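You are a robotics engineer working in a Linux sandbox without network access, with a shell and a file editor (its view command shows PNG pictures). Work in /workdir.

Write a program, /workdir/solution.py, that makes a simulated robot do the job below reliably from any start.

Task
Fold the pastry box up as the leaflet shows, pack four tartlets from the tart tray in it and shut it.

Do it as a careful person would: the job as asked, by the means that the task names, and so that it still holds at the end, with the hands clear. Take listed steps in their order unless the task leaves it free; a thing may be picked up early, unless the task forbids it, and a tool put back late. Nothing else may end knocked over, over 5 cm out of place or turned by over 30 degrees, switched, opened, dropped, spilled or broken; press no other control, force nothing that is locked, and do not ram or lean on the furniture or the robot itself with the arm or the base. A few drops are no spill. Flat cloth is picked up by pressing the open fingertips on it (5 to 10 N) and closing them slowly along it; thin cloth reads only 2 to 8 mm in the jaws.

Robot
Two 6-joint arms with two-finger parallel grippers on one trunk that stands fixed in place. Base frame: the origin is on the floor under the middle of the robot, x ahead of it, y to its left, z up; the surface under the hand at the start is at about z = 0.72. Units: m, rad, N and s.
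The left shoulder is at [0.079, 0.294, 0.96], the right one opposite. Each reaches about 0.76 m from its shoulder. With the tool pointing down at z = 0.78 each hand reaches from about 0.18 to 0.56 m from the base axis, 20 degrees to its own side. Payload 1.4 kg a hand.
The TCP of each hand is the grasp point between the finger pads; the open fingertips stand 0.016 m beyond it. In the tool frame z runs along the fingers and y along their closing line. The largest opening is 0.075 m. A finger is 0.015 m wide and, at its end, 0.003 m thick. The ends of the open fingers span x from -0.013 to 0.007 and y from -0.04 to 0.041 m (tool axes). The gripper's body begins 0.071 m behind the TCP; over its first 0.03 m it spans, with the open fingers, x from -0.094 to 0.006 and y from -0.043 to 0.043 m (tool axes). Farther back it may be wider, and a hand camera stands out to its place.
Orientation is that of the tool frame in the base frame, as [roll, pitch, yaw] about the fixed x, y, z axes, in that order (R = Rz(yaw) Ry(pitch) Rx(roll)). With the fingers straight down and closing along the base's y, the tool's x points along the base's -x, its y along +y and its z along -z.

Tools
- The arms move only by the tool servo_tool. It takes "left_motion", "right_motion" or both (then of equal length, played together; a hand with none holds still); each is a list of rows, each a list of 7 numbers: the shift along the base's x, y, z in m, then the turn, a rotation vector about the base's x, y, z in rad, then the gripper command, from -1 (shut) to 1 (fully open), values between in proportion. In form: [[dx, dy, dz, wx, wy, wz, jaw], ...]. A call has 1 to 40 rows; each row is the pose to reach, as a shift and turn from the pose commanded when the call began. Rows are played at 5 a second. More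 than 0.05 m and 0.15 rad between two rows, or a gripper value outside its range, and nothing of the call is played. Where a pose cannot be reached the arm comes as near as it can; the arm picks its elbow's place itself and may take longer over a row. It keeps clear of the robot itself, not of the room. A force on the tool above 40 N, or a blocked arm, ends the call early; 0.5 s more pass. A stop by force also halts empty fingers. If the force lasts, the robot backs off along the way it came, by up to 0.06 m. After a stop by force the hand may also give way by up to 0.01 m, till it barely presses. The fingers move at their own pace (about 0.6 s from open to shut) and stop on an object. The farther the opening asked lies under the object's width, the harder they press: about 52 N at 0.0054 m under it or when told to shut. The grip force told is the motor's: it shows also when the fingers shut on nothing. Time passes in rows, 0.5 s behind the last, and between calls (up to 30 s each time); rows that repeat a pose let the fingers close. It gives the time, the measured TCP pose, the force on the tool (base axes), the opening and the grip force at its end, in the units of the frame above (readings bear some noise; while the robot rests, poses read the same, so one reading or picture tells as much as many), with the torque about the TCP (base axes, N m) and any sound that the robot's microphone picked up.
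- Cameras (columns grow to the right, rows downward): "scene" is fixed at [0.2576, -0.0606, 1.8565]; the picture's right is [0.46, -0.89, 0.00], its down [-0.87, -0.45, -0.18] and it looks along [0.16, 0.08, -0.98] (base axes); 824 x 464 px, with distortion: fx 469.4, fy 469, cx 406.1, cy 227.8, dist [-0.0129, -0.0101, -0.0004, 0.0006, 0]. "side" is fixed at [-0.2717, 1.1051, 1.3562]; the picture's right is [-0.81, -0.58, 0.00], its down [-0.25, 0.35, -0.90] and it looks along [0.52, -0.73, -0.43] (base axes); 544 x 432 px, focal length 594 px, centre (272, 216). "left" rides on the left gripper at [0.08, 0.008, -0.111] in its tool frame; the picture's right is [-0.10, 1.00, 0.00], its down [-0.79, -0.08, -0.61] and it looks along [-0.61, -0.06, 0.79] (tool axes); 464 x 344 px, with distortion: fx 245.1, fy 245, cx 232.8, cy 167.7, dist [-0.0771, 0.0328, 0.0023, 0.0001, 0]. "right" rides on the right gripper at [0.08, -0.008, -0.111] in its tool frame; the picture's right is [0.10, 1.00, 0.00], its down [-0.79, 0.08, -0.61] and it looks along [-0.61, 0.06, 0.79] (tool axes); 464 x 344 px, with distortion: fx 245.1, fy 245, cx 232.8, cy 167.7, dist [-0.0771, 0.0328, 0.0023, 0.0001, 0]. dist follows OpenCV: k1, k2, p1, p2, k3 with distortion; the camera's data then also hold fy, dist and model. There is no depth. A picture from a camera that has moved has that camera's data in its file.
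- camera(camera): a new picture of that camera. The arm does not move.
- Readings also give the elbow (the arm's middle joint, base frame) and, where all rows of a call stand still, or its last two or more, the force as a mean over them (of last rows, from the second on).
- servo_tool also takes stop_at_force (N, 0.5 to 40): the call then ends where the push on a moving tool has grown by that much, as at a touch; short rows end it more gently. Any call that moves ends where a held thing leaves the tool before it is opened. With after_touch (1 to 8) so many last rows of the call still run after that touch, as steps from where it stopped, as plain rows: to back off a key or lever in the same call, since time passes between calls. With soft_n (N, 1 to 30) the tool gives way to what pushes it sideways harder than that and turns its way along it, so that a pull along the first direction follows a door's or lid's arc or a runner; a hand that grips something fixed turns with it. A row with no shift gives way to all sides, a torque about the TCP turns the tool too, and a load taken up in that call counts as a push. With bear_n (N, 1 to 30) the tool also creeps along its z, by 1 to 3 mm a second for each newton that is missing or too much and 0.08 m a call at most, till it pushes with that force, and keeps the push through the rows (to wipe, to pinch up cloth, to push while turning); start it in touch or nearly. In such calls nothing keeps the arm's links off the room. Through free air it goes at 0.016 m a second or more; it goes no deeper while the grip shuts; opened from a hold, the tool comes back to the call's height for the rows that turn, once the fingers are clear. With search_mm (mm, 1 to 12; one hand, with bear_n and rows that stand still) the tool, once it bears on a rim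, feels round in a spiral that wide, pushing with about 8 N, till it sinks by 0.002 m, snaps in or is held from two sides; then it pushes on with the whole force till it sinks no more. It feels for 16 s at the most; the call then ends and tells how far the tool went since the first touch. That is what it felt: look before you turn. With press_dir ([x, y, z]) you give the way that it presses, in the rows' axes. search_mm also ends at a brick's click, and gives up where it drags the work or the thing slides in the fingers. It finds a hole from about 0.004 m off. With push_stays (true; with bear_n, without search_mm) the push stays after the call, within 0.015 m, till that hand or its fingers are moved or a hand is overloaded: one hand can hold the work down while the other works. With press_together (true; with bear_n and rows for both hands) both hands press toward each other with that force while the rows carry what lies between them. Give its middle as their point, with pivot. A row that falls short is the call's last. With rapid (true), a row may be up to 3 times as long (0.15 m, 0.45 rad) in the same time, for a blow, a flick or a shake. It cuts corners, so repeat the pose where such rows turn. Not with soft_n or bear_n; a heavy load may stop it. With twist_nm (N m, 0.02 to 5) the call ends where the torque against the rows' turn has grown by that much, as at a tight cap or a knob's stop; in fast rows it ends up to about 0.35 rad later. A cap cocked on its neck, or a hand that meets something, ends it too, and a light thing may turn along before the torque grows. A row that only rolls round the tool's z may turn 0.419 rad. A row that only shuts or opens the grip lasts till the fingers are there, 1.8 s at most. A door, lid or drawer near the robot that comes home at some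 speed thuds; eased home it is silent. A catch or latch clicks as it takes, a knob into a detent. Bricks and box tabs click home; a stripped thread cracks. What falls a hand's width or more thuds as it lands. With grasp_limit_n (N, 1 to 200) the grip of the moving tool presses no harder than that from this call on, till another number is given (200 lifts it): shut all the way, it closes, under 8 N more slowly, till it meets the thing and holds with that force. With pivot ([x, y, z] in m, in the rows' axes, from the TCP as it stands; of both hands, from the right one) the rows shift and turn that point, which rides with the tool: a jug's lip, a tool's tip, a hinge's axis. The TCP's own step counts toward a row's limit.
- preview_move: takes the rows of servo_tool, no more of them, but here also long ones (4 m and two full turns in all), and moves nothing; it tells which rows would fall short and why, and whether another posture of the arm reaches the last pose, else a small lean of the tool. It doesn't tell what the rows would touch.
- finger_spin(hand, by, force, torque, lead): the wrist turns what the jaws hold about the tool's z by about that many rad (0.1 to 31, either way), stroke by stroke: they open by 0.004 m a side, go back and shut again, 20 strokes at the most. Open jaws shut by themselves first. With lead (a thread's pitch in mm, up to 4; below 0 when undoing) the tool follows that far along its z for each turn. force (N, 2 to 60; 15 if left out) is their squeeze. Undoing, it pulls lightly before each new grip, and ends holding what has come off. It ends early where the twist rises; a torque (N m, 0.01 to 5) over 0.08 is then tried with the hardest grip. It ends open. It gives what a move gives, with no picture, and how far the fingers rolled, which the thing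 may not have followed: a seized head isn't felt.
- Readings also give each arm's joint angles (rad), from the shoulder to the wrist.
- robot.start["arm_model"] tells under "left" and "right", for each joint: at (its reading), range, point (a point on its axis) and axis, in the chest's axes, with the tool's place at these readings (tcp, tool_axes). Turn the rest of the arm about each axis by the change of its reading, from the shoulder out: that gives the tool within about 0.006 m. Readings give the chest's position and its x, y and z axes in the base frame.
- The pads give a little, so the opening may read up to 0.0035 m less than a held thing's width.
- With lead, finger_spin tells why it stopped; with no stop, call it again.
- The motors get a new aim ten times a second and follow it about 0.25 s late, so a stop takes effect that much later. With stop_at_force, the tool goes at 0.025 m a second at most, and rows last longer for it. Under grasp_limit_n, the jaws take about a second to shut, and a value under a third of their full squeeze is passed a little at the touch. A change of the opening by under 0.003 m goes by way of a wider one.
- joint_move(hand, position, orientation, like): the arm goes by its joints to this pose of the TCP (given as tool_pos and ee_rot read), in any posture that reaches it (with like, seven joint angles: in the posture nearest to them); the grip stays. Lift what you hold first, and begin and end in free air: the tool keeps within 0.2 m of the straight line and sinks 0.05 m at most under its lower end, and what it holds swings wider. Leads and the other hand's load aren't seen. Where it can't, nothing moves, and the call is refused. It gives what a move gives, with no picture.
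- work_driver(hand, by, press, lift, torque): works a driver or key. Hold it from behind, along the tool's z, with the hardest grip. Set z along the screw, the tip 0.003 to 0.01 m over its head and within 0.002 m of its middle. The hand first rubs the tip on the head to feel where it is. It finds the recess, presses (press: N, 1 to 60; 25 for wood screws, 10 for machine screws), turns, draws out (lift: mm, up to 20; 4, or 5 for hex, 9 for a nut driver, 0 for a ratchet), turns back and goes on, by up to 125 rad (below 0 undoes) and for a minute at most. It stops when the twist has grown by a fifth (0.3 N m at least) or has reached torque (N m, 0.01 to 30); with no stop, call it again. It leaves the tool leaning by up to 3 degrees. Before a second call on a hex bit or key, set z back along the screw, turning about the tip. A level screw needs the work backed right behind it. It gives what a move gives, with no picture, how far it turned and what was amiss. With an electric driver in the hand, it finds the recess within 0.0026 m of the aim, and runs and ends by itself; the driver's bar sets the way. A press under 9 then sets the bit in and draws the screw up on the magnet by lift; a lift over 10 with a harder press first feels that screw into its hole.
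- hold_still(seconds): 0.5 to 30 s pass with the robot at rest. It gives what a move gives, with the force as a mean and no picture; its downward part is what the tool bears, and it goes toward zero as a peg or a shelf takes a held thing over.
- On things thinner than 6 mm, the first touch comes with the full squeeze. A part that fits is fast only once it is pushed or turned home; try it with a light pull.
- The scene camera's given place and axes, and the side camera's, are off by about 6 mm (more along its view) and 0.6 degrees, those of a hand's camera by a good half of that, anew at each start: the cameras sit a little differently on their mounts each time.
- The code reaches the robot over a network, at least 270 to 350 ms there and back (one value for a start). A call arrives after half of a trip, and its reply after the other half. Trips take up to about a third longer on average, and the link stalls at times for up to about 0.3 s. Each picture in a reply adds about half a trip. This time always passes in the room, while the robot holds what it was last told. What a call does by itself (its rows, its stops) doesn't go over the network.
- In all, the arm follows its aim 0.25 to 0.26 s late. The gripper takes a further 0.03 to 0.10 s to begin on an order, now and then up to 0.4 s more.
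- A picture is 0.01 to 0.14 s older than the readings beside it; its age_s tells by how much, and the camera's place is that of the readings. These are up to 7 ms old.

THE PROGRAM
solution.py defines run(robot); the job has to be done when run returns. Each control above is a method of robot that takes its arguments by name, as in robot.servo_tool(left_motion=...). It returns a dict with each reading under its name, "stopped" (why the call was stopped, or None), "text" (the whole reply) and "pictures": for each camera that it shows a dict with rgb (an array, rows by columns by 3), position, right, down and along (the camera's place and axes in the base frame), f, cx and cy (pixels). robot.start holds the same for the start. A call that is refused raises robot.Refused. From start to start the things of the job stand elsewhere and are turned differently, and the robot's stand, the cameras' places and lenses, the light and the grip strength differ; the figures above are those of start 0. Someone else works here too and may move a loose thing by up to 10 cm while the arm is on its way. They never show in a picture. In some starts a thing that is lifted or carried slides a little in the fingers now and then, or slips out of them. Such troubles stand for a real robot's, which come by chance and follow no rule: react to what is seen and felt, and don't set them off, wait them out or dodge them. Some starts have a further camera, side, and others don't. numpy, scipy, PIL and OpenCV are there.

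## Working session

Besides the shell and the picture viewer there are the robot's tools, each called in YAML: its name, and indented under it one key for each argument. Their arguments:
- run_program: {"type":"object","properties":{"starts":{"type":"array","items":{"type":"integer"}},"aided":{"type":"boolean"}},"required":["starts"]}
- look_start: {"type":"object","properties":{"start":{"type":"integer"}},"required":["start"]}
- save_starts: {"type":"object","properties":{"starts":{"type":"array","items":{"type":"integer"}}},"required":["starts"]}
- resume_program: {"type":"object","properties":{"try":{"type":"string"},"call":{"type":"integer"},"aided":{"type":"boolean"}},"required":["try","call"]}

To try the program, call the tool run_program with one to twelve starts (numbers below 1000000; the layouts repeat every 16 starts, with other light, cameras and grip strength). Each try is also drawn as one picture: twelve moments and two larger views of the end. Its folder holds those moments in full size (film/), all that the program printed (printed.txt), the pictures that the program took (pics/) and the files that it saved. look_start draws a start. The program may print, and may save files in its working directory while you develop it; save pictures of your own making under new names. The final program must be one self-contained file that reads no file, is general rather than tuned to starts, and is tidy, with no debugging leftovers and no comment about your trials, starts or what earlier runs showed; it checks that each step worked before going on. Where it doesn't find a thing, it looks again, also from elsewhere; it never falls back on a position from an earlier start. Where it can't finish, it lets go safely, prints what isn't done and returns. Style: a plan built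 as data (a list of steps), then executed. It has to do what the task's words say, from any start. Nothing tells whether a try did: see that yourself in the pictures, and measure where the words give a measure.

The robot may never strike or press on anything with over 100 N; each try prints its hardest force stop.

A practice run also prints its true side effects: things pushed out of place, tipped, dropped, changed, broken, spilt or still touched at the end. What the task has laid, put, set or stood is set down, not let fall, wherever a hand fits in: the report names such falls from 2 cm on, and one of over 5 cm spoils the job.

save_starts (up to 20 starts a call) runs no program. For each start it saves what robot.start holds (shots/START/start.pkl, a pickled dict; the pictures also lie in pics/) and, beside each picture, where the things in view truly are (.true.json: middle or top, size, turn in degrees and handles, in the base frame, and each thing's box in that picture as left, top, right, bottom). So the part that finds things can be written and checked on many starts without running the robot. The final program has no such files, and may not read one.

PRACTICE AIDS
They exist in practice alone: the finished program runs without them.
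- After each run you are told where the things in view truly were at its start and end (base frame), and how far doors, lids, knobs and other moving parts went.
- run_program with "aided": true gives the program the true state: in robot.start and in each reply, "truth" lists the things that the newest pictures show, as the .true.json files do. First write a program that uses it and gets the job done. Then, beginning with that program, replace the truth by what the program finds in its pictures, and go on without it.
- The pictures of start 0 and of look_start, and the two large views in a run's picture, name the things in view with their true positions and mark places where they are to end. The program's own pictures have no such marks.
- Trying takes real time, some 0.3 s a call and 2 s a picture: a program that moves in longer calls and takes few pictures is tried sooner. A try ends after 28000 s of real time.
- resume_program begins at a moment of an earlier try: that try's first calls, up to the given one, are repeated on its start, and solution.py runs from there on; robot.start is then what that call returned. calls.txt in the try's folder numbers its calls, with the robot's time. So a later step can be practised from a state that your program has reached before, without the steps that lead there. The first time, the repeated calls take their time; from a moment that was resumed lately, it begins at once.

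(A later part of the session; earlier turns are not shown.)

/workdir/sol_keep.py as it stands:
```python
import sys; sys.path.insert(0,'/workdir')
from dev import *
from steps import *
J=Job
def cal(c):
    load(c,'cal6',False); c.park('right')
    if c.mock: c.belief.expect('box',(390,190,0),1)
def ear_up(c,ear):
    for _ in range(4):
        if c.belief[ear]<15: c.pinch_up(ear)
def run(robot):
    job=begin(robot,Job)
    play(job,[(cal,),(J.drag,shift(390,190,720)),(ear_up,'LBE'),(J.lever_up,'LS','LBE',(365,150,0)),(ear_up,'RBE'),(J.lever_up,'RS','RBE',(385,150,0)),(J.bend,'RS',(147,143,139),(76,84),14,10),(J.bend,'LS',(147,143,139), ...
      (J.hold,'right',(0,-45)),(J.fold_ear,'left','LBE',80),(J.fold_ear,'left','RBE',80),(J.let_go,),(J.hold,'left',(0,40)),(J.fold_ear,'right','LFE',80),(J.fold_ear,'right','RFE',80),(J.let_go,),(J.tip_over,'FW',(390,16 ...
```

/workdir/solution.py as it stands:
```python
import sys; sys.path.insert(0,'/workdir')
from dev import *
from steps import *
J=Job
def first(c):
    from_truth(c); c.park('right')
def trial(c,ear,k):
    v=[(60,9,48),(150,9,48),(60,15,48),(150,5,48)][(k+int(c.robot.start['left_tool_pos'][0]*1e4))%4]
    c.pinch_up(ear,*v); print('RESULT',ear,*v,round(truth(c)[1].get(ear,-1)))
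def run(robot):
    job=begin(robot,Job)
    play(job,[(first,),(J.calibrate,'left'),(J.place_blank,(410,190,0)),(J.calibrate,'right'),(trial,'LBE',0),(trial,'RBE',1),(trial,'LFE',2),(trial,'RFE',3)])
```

View /workdir/runs/063_start1/film/11_145s.png

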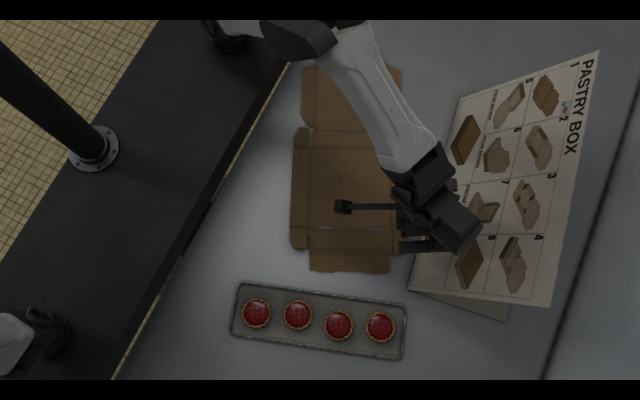

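```bash
cd /workdir && ls && wc -l core.py steps.py dev.py mock.py sol_keep.py solution.py && cat core.py
```

```text
__pycache__
col.npy
core.py
dev.py
dv.py
fits.py
lib.py
mock.py
mont.py
old
pics
runs
shots
show.py
sol_keep.py
solution.py
start0
steps.py
t2.py
t3.py
t4.py
t5.py
t6.py
t7.py
t_cal.py
t_col.py
t_ekf.py
t_stiff.py
t_tip.py
v
vis.py
  612 core.py
  420 steps.py
  152 dev.py
   49 mock.py
   14 sol_keep.py
   12 solution.py
 1259 total
import copy
import itertools
from collections import namedtuple

import cv2
import numpy as np
from scipy.spatial.transform import Rotation

# Lengths are in mm and angles in degrees, except in the joint model and in the robot's calls.
TABLE = 720.0
CARD = 3.0
HANDS = ("left", "right")


class Failed(Exception):
    """A step could not be done."""


# ------------------------------------------------------------------ poses (4 x 4 matrices)

def shift(x=0.0, y=0.0, z=0.0):
    T = np.eye(4)
    T[:3, 3] = x, y, z
    return T


def turn(x=0.0, y=0.0, z=0.0):
    """The turn by a rotation vector."""
    T = np.eye(4)
    T[:3, :3] = cv2.Rodrigues(np.radians([x, y, z]).astype(float))[0]
    return T


def inverse(T):
    return np.linalg.inv(T)


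def apply(T, points):
    return np.asarray(points, float) @ T[:3, :3].T + T[:3, 3]


def turn_between(A, B):
    """The rotation vector that takes A's axes to B's."""
    return np.degrees(Rotation.from_matrix(B[:3, :3] @ A[:3, :3].T).as_rotvec())


def between(A, B, part):
    T = turn(*part * turn_between(A, B)) @ A
    T[:3, 3] = A[:3, 3] + part * (B[:3, 3] - A[:3, 3])
    return T


def unit(v):
    return v / (np.linalg.norm(v, axis=-1, keepdims=True) + 1e-12)


def sin(a):
    return np.sin(np.radians(a))


def cos(a):
    return np.cos(np.radians(a))


# ------------------------------------------------------------------ the arms

JOINT_LOW = np.degrees([-2.583, -1.536, 0.035, -1.536, 0.035, -2.059])
JOINT_HIGH = np.degrees([3.019, 2.059, 3.054, 1.536, 3.107, 2.059])
STIFFNESS = np.array([80, 80, 80, 10, 10, 10.0])  # N m / rad
FLANGE = np.array([44.0, 0.0, 166.3])
UPPER_ARM, FOREARM, WRIST = 264.0, 252.2, 74.0


def shoulder(hand):
    return np.array([60.0, 300.0 if hand == "left" else -300.0, 960.0])


def joints(hand, T):
    """The joint angles for a tool pose, and how far the arm is stretched."""
    w = apply(T, -FLANGE) - shoulder(hand)
    azimuth = np.degrees(np.arctan2(w[1], w[0]))
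    Q = turn(z=-azimuth) @ T
    out = np.degrees(np.arctan2(Q[0, 2], -Q[2, 2]))
    side = np.degrees(np.arcsin(np.clip(Q[1, 2], -1, 1)))
    r, v = np.hypot(w[0], w[1]) - 20 - WRIST * sin(out), w[2] + WRIST * cos(out)
    stretch = np.hypot(r, v)
    bend = np.degrees(np.arccos(np.clip(
        (stretch ** 2 - UPPER_ARM ** 2 - FOREARM ** 2) / (2 * UPPER_ARM * FOREARM), -1, 1)))
    lift = np.degrees(np.arctan2(r, v) - np.arctan2(FOREARM * sin(bend), UPPER_ARM + FOREARM * cos(bend)))
    elbow = bend + 13.76
    M = (turn(y=-out) @ turn(x=side) @ turn(y=180)).T[:3, :3] @ Q[:3, :3]
    roll = np.degrees(np.arctan2(M[1, 0], M[0, 0]))
    return np.array([azimuth, lift, elbow, 180 - lift - elbow - out, 90 + side, roll]), stretch


def links(hand, q):
    """The frames of the upper arm, forearm, wrist, hand and tool."""
    upper = shift(*shoulder(hand)) @ turn(z=q[0]) @ shift(20) @ turn(y=q[1])
    fore = upper @ shift(z=UPPER_ARM) @ turn(y=q[2] - 90)
    wrist = fore @ shift(245, 0, 60) @ turn(y=q[3] - 90)
    palm = wrist @ shift(z=-WRIST) @ turn(x=q[4] - 90)
    return upper, fore, wrist, palm, palm @ turn(y=180) @ turn(z=q[5]) @ shift(*FLANGE)


def margin(hand, T):
    """How far a pose lies within the arm's range: below 0 it is out of reach."""
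    q, stretch = joints(hand, T)
    return min((q - JOINT_LOW).min() - 2, (JOINT_HIGH - q).min() - 2, (498 - stretch) / 2)


LIMBS = [  # link, two points on it, the radius at each
    (1, (30, 0, 50), (225, 0, 62), 45, 30),
    (2, (-7, 0, 4), (69, 0, -72), 48, 35),
    (4, (-44, 0, -130), (-44, 0, -175), 32, 32),
    (4, (-15, 0, -101), (90, 0, -126), 8, 14),
    (4, (-86, -52, -76), (-86, 52, -76), 10, 10),
    (4, (-5, -50, -85), (-5, 50, -85), 8, 8),
    (4, (-5, -22, -10), (-40, -42, -55), 8, 8),
    (4, (-5, 22, -10), (-40, 42, -55), 8, 8),
]
RADII = np.concatenate([np.linspace(*limb[3:], 5) for limb in LIMBS])


def hull(hand, T):
    """The middles of balls that fill the forearm and the hand."""
    frames = [*links(hand, joints(hand, T)[0])[:4], T]
    return np.concatenate([apply(frames[link], np.linspace(a, b, 5)) for link, a, b, _, _ in LIMBS])


def trunk_gap(balls):
    return (np.linalg.norm(np.maximum(balls[:, ::2] - [164, 876], 0), axis=1) - RADII).min()


def arm_gap(balls, others):
    return (np.linalg.norm(balls[:, None] - others, axis=2) - RADII[:, None] - RADII).min()


def pushing(hand, T, force, point):
    """The pose to command so that the soft arm, standing at T, exerts a force at a point of the tool."""
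    q = joints(hand, T)[0]
    tips = [apply(links(hand, q + dq)[-1], point) for dq in np.r_[[np.zeros(6)], 0.01 * np.eye(6)]]
    torque = (tips[1:] - tips[0]) / np.radians(0.01) / 1000 @ force
    return links(hand, q + np.degrees(torque / STIFFNESS))[-1] @ inverse(links(hand, q)[-1]) @ T


def loads(hand, q):
    """The weight's torque on the shoulder, elbow and two wrist joints, each near 1 at its largest."""
    upper, fore, wrist, palm, tool = links(hand, q)
    mass = apply(tool, [-40, 0, -110])

    def lever(frame, axis, point):
        return np.cross(point - frame[:3, 3], [0, 0, -1]) @ frame[:3, axis]
    return np.array([(0.5 * lever(upper, 1, fore[:3, 3]) + 0.5 * lever(upper, 1, mass)) / 300,
                     (0.5 * lever(fore, 1, wrist[:3, 3]) + 0.5 * lever(fore, 1, mass)) / 250,
                     lever(wrist, 1, mass) / 100, lever(palm, 0, mass) / 50])


# ------------------------------------------------------------------ the blank
# Box frame: the origin is under the middle of the bottom, y points to the lid and z up.

def mirrored(outline):
    return [(-x, y) for x, y in outline][::-1]


def symmetric(half):
    return half + mirrored(half)


SIDE = [(81.5, -83), (118.5, -83), (118.5, 83), (81.5, 83)]
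FRONT_EAR = [(84.5, -83), (84.5, -130), (106, -130), (117.5, -110), (117.5, -83)]
BACK_EAR = [(84.5, 83), (117.5, 83), (117.5, 107), (106, 127), (84.5, 127)]
WING = [(76.5, 128), (88, 135), (105, 160), (105, 268), (76.5, 279)]
PANELS = {  # name: parent, a point of the crease, its axis, outline
    "base": (None, None, None, symmetric([(81.5, -86.5), (81.5, 86.5)])),
    "RS": ("base", (81.5, 0), (0, -1), SIDE),
    "LS": ("base", (-81.5, 0), (0, 1), mirrored(SIDE)),
    "RFE": ("RS", (0, -83), (-1, 0), FRONT_EAR),
    "LFE": ("LS", (0, -83), (-1, 0), mirrored(FRONT_EAR)),
    "RBE": ("RS", (0, 83), (1, 0), BACK_EAR),
    "LBE": ("LS", (0, 83), (1, 0), mirrored(BACK_EAR)),
    "FW": ("base", (0, -86.5), (-1, 0), symmetric([(82, -123.5), (82, -86.5)])),
    "WT": ("FW", (0, -123.5), (-1, 0), symmetric([(78, -130.5), (78, -123.5)])),
    "IW": ("WT", (0, -130.5), (-1, 0), symmetric([(77, -166), (78, -130.5)])),
    "BW": ("base", (0, 86.5), (1, 0), symmetric([(81, 86.5), (81, 123.5)])),
    "LID": ("BW", (0, 123.5), (1, 0), symmetric([(76.5, 123.5), (76.5, 286)])),
    "RW": ("LID", (76.5, 0), (0, -1), WING),
    "LW": ("LID", (-76.5, 0), (0, 1), mirrored(WING)),
    "TUCK": ("LID", (0, 286), (1, 0), symmetric([(72, 286), (60, 315)])),
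}
NAMES = list(PANELS)
CREASES = NAMES[1:]
OUTLINES = [np.array(PANELS[name][3], float) for name in NAMES]


def panel_frames(angles):
    """For each panel, the pose that takes its points from the flat blank to the folded one."""
    frames = [np.eye(4)]
    for name, angle in zip(CREASES, angles):
        parent, point, axis, _ = PANELS[name]
        frames.append(frames[NAMES.index(parent)] @ shift(*point, CARD / 2) @ turn(*angle * np.array(axis))
                      @ shift(-point[0], -point[1], -CARD / 2))
    return np.array(frames)


def on_panels(frames, panel, points):
    return np.einsum("nij,nj->ni", frames[panel, :3, :3], points) + frames[panel, :3, 3]


def rim_samples():
    rows = []
    for k, outline in enumerate(OUTLINES):
        for a, b in zip(outline, np.roll(outline, -1, 0)):
            count = max(1, int(np.linalg.norm(b - a) / 4))
            rows += [[k, *(a + (b - a) * (i + 0.5) / count), 0, *unit(b - a), 0] for i in range(count)]
    rows = np.array(rows)
    return rows[:, 0].astype(int), rows[:, 1:4], rows[:, 4:7]


RIM_PANEL, RIM_POINT, RIM_ALONG = rim_samples()
RIM_OUT = np.cross(RIM_ALONG, [0, 0, 1])
FACE_POINT = 0.7 * RIM_POINT + 0.3 * np.array([[*o.mean(0), 0] for o in OUTLINES])[RIM_PANEL]


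def beyond(outline, points):
    """How far points lie outside a convex outline: below 0 they are within it."""
    out = unit(np.roll(outline, -1, 0) - outline)[:, ::-1] * [1, -1]
    return (points[..., :2] @ out.T - (outline * out).sum(1)).max(-1)


def card_gap(frames, points, names=NAMES):
    """About how far each point is from the nearest of some panels."""
    gaps = []
    for k in map(NAMES.index, names):
        local = apply(inverse(frames[k]), points)
        gaps.append(np.maximum(beyond(OUTLINES[k], local), abs(local[:, 2] - CARD / 2) - CARD / 2))
    return np.min(gaps, 0)


def first_hit(frames, eye, rays):
    """The distance at which each ray meets the card, and the panel that it meets (-1: none)."""
    nearest, which = np.full(len(rays), np.inf), np.full(len(rays), -1)
    for k, outline in enumerate(OUTLINES):
        e, v = apply(inverse(frames[k]), eye), rays @ frames[k, :3, :3]
        sides = np.roll(outline, -1, 0) - outline
        for z in (0, CARD):
            s = (z - e[2]) / np.where(abs(v[:, 2]) < 1e-9, 1e-9, v[:, 2])
            q = (e[:2] + s[:, None] * v[:, :2])[:, None] - outline
            hit = (q[..., 1] * sides[:, 0] >= q[..., 0] * sides[:, 1]).all(1) & (s > 0) & (s < nearest)
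            nearest[hit], which[hit] = s[hit], k
    return nearest, which


# ------------------------------------------------------------------ pictures

class View:
    """A picture with its camera's data, and the tool's read pose if a hand carries the camera."""

    def __init__(self, camera, picture, tool=None):
        self.camera, self.tool, self.rgb = camera, tool, picture["rgb"]
        self.size = np.array(self.rgb.shape[1::-1])
        self.focal = np.array([picture["f"], picture.get("fy", picture["f"])])
        self.centre = np.array([picture["cx"], picture["cy"]])
        self.dist = np.array(picture.get("dist", np.zeros(5)), float)
        self.pose = shift(*1000 * np.array(picture["position"]))
        u, _, vt = np.linalg.svd(np.array([picture["right"], picture["down"], picture["along"]]).T)
        self.pose[:3, :3] = u @ vt
        self.smooth = cv2.GaussianBlur(self.rgb.astype(np.float32), (0, 0), 0.7)
        log = np.log(self.smooth + 4)
        self.red, self.yellow = log[..., 0] - log[..., 1], log[..., 1] - log[..., 2]

    def pixels(self, points):
        """Where points, given in the camera's axes, show in the picture."""
        x, y = np.moveaxis(points[..., :2] / np.maximum(points[..., 2:], 1), -1, 0)
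        k1, k2, p1, p2, k3 = self.dist
        r = np.minimum(x * x + y * y, 2.0)
        g = 1 + k1 * r + k2 * r ** 2 + k3 * r ** 3
        return np.stack([x * g + 2 * p1 * x * y + p2 * (r + 2 * x * x),
                         y * g + 2 * p2 * x * y + p1 * (r + 2 * y * y)], -1) * self.focal + self.centre

    def shows(self, points, border=4):
        uv = self.pixels(points)
        return (uv > border).all(-1) & (uv < self.size - 1 - border).all(-1) & (points[..., 2] > 20)


def sample(image, uv):
    uv = uv.astype(np.float32)
    return cv2.remap(image, uv[..., 0], uv[..., 1], cv2.INTER_LINEAR, borderValue=0)


def card_map(view, frames):
    """+1 on card, -1 on the background, 0 where a dark hand hides it; frames are in the camera's axes."""
    points = on_panels(frames, RIM_PANEL, FACE_POINT)
    u, v = view.pixels(points[view.shows(points)]).round().astype(int).T
    red, warm, green = view.red, view.red + view.yellow, view.smooth[..., 1]
    seed = (warm[v, u] > 0.25) & (red[v, u] > 0.04) & (green[v, u] > 20)
    if seed.sum() < 10:
        return np.zeros_like(red)
    red0, warm0, green0 = (np.median(m[v[seed], u[seed]]) for m in (red, warm, green))
    card = np.clip(np.minimum.reduce([(red - red0 + 0.09) / 0.05, (warm - warm0 + 0.24) / 0.12,
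                                      (red0 + 0.25 - red) / 0.07]), -1, 1)
    dark = np.clip((0.72 * green0 - green) / (0.12 * green0), 0, 1)
    return np.where(card < 0, card * (1 - dark), card).astype(np.float32)


def silhouette(view, frames):
    """The card's outline against the background: panels, points on them, pixels and outward normals."""
    eye = np.array([inverse(F)[:3, 3] for F in frames])[RIM_PANEL]
    points = RIM_POINT.copy()
    points[:, 2] = np.where((((eye - points) * RIM_OUT).sum(1) > 0) == (eye[:, 2] > CARD / 2), 0, CARD)
    X = on_panels(frames, RIM_PANEL, points)
    along, out = (on_panels(frames, RIM_PANEL, points + d) - X for d in (RIM_ALONG, RIM_OUT))
    side = unit(np.cross(X, along))
    side *= np.sign((side * out).sum(1))[:, None]
    uv = view.pixels(X)
    normal = unit(view.pixels(X + 0.1 * along) - uv)[:, ::-1] * [1, -1]
    normal *= np.sign(((view.pixels(X + 0.1 * side) - uv) * normal).sum(1))[:, None]
    keep = np.flatnonzero(view.shows(X))
    for gap in (1.5, 4):
        keep = keep[first_hit(frames, np.zeros(3), unit(X[keep]) + side[keep] * gap / view.focal[0])[1] < 0]
    return RIM_PANEL[keep], points[keep], uv[keep], normal[keep]


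def find_edges(card, uv, normal, reach):
    """The step from card to background along each normal: its pixel, whether found, whether in view."""
    steps = np.arange(-reach - 4, reach + 4.1, 0.5)
    profile = sample(card, uv[:, None] + steps[:, None] * normal[:, None])
    total = np.c_[np.zeros(len(uv)), np.cumsum(profile, 1)]
    j = np.arange(8, len(steps) - 8)
    inner, outer = (total[:, j] - total[:, j - 8]) / 8, (total[:, j + 9] - total[:, j + 1]) / 8
    best = np.arange(len(uv)), (inner - outer - 0.3 * (steps[j] / reach) ** 2).argmax(1)
    return (uv + steps[j][best[1]][:, None] * normal, (inner[best] > 0.3) & (outer[best] < -0.3),
            abs(profile).mean(1) > 0.6)


def coarse_shift(view, card, frames, reach=80):
    """The shift in the picture that best lays the model over the card map."""
    step = 4
    u, v = np.meshgrid(*(np.arange(-reach, n + reach, step) for n in view.size))
    rays = np.c_[(np.c_[u.ravel(), v.ravel()] - view.centre) / view.focal, np.ones(u.size)]
    inside = (first_hit(frames, np.zeros(3), rays)[1] >= 0).reshape(u.shape).astype(np.float32)
    model = 2 * inside - cv2.dilate(inside, np.ones((15, 15)))
    score = cv2.matchTemplate(model, np.ascontiguousarray(card[::step, ::step]), cv2.TM_CCORR)
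    return reach - step * np.array(cv2.minMaxLoc(score)[3])


def find_fingertip(view, uv, half=16, zoom=4):
    """The pixel of a dark fingertip near uv, or None if it doesn't stand out."""
    u, v = np.round(uv).astype(int)
    grey = cv2.GaussianBlur(view.rgb[v - half:v + half, u - half:u + half].astype(np.float32).mean(2), (0, 0), 0.5)
    grey = cv2.resize(grey, None, fx=zoom, fy=zoom, interpolation=cv2.INTER_CUBIC)
    dark, light = np.percentile(grey[-6 * zoom:], 10), np.percentile(grey[:half * zoom], 40)
    if light <= 1.6 * dark or np.percentile(grey[:4 * zoom], 3) < (dark + light) / 2:
        return None
    labels = cv2.connectedComponents((grey < (dark + light) / 2).astype(np.uint8))[1]
    y, x = np.nonzero(labels == np.bincount(labels[-1], minlength=2)[1:].argmax() + 1)
    top = y < y.min() + 2.5 * zoom
    return (np.array([x[top].mean(), y[top].mean()]) + 0.5) / zoom - 0.5 + [u - half, v - half]


# ------------------------------------------------------------------ what is known

class Belief:
    """A Kalman filter over the errors of arms and cameras, the box's pose and its creases' angles."""

    PARTS = {  # name: mean, standard deviation
        **{hand + " joints": ([0] * 6, [2, 1.5, 2, 2.5, 2, 2.5]) for hand in HANDS},
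        **{hand + " sag": ([0.9, 1.5, 0.5, 0.3], [0.8, 0.8, 0.6, 0.5]) for hand in HANDS},
        **{hand: ([0] * 6, [2.5] * 3 + [0.35] * 3) for hand in HANDS},
        "scene": ([0] * 6, [6, 6, 9] + [0.6] * 3),
        "play": ([0] * 6, [0.15, 0.1, 0.1, 0.2, 0.3, 0.3]),
        "box": ([0] * 3, [8, 8, 3]),
        **{name: ([0], [0.2]) for name in CREASES},
    }

    def __init__(self):
        ends = np.cumsum([len(mean) for mean, _ in self.PARTS.values()])
        self.at = {name: np.arange(end - len(part[0]), end) for (name, part), end in zip(self.PARTS.items(), ends)}
        self.x = np.concatenate([mean for mean, _ in self.PARTS.values()]).astype(float)
        self.cov = np.diag(np.concatenate([spread for _, spread in self.PARTS.values()]) ** 2)

    def __getitem__(self, name):
        return self.x[self.at[name]].squeeze()[()]

    def spread(self, name):
        return np.sqrt(np.diag(self.cov)[self.at[name]]).squeeze()[()]

    def expect(self, name, value, spread):
        """Replace what is known of a part."""
        i = self.at[name]
        self.x[i], self.cov[i], self.cov[:, i] = value, 0, 0
        self.cov[i, i] = np.square(spread)

    def loosen(self, name, spread):
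        self.cov[self.at[name], self.at[name]] += np.square(spread)

    def box(self):
        x, y, yaw = self["box"]
        return shift(x, y, TABLE) @ turn(z=yaw)

    def panels(self):
        return self.box() @ panel_frames(self.x[-len(CREASES):])

    def true(self, hand, read):
        """Where a tool truly is that reads this pose."""
        q = joints(hand, read)[0]
        error = self[hand + " joints"] + self["play"] + np.r_[0, self[hand + " sag"] * loads(hand, q), 0]
        return links(hand, q + error)[-1] @ inverse(links(hand, q)[-1]) @ read

    def read(self, hand, true):
        """What a tool reads that truly is at this pose."""
        read = true
        for _ in range(4):
            read = read @ inverse(self.true(hand, read)) @ true
        return read

    def mount(self, view):
        """The camera's pose on its tool or, for a fixed one, in the room."""
        error = self[view.camera]
        pose = view.pose if view.tool is None else inverse(view.tool) @ view.pose
        return pose @ shift(*error[:3]) @ turn(*error[3:])

    def eye(self, view):
        return self.mount(view) if view.tool is None else self.true(view.camera, view.tool) @ self.mount(view)

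    def correct(self, prior, names, residuals, noise, scale):
        """One step of an iterated, robust update from the prior state; returns the covariance after it."""
        index = np.concatenate([self.at[name] for name in names])
        e, slopes = residuals(), []
        for i in index:
            self.x[i] += 0.01
            slopes.append((residuals() - e) / 0.01)
            self.x[i] -= 0.01
        J = np.array(slopes).T
        weighted = J.T / (1 + (e / scale) ** 2) ** 2 / noise ** 2
        gain = self.cov[:, index] @ np.linalg.inv(np.eye(len(index)) + weighted @ J @ self.cov[np.ix_(index, index)])
        self.x = prior - gain @ weighted @ (e - J @ (self.x - prior)[index])
        return self.cov - gain @ weighted @ J @ self.cov[index]

    def see_fingers(self, view, opening):
        """Learn from the fingertips in a hand's picture how its camera sits."""
        tips = np.array([[5, side * (opening / 2 + 2.4), 16] for side in (-1, 1)])

        def pixels():
            return view.pixels(apply(inverse(self.mount(view)), tips))
        found = [find_fingertip(view, uv) for uv in pixels()]
        if any(uv is None for uv in found):
            return False
        prior = self.x.copy()
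        for _ in range(2):
            cov = self.correct(prior, [view.camera], lambda: (pixels() - found).ravel(), 1.2, 15)
        self.cov = cov
        return True

    def see_box(self, view, wide=False):
        """Fit the card's outline to a picture. Returns the share of it that fits; a poor fit is dropped."""
        prior, names = self.x.copy(), [view.camera, "box"] + CREASES
        if view.tool is not None:
            names += [view.camera + " joints", view.camera + " sag", "play"]

        def frames():
            return inverse(self.eye(view)) @ self.panels()
        card, share = card_map(view, frames()), 0.0
        if wide:
            panel, points, uv, _ = silhouette(view, frames())
            aim = uv + coarse_shift(view, card, frames())
            for _ in range(2 if len(uv) else 0):
                self.correct(prior, names, lambda: (view.pixels(on_panels(frames(), panel, points)) - aim).ravel(), 30, 99)
        for reach in (30, 20, 20, 12, 8, 5, 3) if wide else (20, 12, 8, 5, 3):
            panel, points, uv, normal = silhouette(view, frames())
            if len(uv) < 15:
                break
            edge, found, in_view = find_edges(card, uv, normal, reach)
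            if found.sum() < 15:
                break

            def residuals():
                return ((view.pixels(on_panels(frames(), panel, points)) - edge) * normal).sum(1)[found]
            for _ in range(2):
                cov = self.correct(prior, names, residuals, max(2.0, 0.4 * reach), max(1.2, 0.3 * reach))
        else:
            share = (abs(residuals()) < 1.5).sum() / max((in_view | found).sum(), 25)
        self.debug = dict(play=self["play"].copy(), n=len(uv), found=int(found.sum()) if len(uv) >= 15 else 0, eye=self.eye(view))
        if share < 0.5:
            self.x = prior
        else:
            self.cov = cov
            self.expect("play", *self.PARTS["play"])
            if view.tool is not None:
                self.loosen(view.camera + " joints", 0.06)
        return share


# ------------------------------------------------------------------ driving the robot

def finger(side, opening, x=0.0):
    """The end of a finger's inner face in the tool frame; side is the sign of its y."""
    return np.array([x, side * opening / 2, 16.0])


def finger_points(side, opening):
    """Points on a finger's faces in the tool frame, from its end up."""
    return np.array([(x, side * (opening / 2 + y), 16 - h) for h in np.arange(0, 70, 2.0)
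                     for y in (0, 3 + 0.36 * h) for x in np.linspace(6, -9 - 0.75 * h, 4)])


def tool(at, heading, roll=0.0, pitch=0.0, point=finger(0, 0)):
    """The tool pose that puts one of its points at a place.

    The camera's side faces the heading; the top leans by roll to the tool's +y and by pitch to the camera's side.
    """
    return shift(*at) @ turn(z=heading) @ turn(x=roll) @ turn(y=pitch) @ turn(x=180) @ shift(*-point)


# A leg of a path ends at a pose, with an opening (None: as before) and a force exerted at a tool point.
Leg = namedtuple("Leg", "pose jaw push point", defaults=(None, (0, 0, 0), (0, 0, 16)))


class Cell:
    """The robot and what is known of the room. Poses are true ones, in the box frame."""

    def __init__(self, robot):
        self.robot, self.reply, self.belief = robot, robot.start, Belief()
        self.aim = {hand: self.reading(hand) for hand in HANDS}
        self.mounts = {hand: inverse(self.aim[hand]) @ View(hand, robot.start["pictures"][hand]).pose
                       for hand in HANDS if hand in robot.start["pictures"]}
        self.trim = {hand: np.zeros(6) for hand in HANDS}
        self.goal = {hand: None for hand in HANDS}
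        self.jaw = {hand: min(75.0, self.opening(hand)) for hand in HANDS}

    def reading(self, hand):
        T = shift(*1000 * np.array(self.reply[hand + "_tool_pos"]))
        T[:3, :3] = Rotation.from_euler("xyz", self.reply[hand + "_ee_rot"]).as_matrix()
        return T

    def opening(self, hand):
        return 1000 * self.reply[hand + "_gripper_width"]

    def force(self, hand):
        return np.array(self.reply[hand + "_contact_force"]) @ self.belief.box()[:3, :3]

    def pose(self, hand):
        return inverse(self.belief.box()) @ self.belief.true(hand, self.reading(hand))

    def command(self, hand, leg):
        box = self.belief.box()
        read = pushing(hand, self.belief.read(hand, box @ leg.pose), box[:3, :3] @ leg.push, leg.point)
        T = turn(*self.trim[hand][3:]) @ read
        T[:3, 3] = read[:3, 3] + self.trim[hand][:3]
        return T

    def move(self, speed=150, **paths):
        """Play the hands' paths together, leg by leg. Returns whether they ran to their ends."""
        options = {key: paths.pop(key) for key in list(paths) if key not in HANDS}
        rows = {hand: [] for hand in paths}
        last = {hand: (self.aim[hand], self.jaw[hand]) for hand in paths}
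        for i in range(max(map(len, paths.values()))):
            ends = {}
            for hand, path in paths.items():
                leg = path[min(i, len(path) - 1)]
                leg = self.goal[hand] = Leg(*leg) if isinstance(leg, tuple) else Leg(leg)
                ends[hand] = self.command(hand, leg), last[hand][1] if leg.jaw is None else leg.jaw
            count = 1 + int(max(max(np.linalg.norm((ends[h][0] - last[h][0])[:3, 3]) * 5 / speed,
                                    np.linalg.norm(turn_between(last[h][0], ends[h][0])) / min(8, 2 + speed / 12))
                                for h in paths))
            for hand in paths:
                (A, a), (B, b) = last[hand], ends[hand]
                rows[hand] += [(between(A, B, k / count), a + (b - a) * k / count) for k in range(1, count + 1)]
            last = ends
        for first in range(0, len(rows[hand]), 40):
            if not self.play({hand: rows[hand][first:first + 40] for hand in rows}, options):
                return False
        return True

    def play(self, rows, options):
        motions = {hand + "_motion": [[*map(float, (T - self.aim[hand])[:3, 3] / 1000),
                                       *map(float, np.radians(turn_between(self.aim[hand], T))),
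                                       float(np.clip(jaw / 37.5 - 1, -1, 1))] for T, jaw in rows[hand]]
                   for hand in rows}
        self.reply = self.robot.servo_tool(**motions, **options)
        done = not self.reply["stopped"] and "out of reach" not in self.reply["text"]
        for hand in rows:
            self.aim[hand], self.jaw[hand] = rows[hand][-1]
            if not done:
                self.aim[hand], self.trim[hand] = self.reading(hand), np.zeros(6)
        return done

    def lag(self, hand):
        """How far the tool falls short of its goal: shift and turn in the room's axes."""
        want, has = self.belief.read(hand, self.belief.box() @ self.goal[hand].pose), self.reading(hand)
        return np.r_[(want - has)[:3, 3], turn_between(has, want)]

    def settle(self, *hands, within=1.2):
        """Trim the commands of hands in free air till they are at their goals."""
        for _ in range(3):
            off = [h for h in hands if np.linalg.norm(self.lag(h)[:3]) > within or np.linalg.norm(self.lag(h)[3:]) > 1.5]
            if not off:
                return
            for hand in off:
                self.trim[hand] = np.clip(self.trim[hand] + self.lag(hand), -12, 12)
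            self.move(**{hand: [self.goal[hand]] for hand in off})

    def view(self, camera):
        """A new picture; it is taken again if the hand was still on its way."""
        for again in (True, False):
            self.reply = {**self.reply, **self.robot.camera(camera=camera)}
            view = View(camera, self.reply["pictures"][camera])
            if camera in HANDS:
                view.tool = view.pose @ inverse(self.mounts[camera])
                self.drift = np.linalg.norm((view.tool - self.reading(camera))[:3, 3])  # DEV
            if view.tool is None or not again or np.linalg.norm((view.tool - self.reading(camera))[:3, 3]) < 4:
                return view
            self.reply = self.robot.hold_still(seconds=0.5)
```

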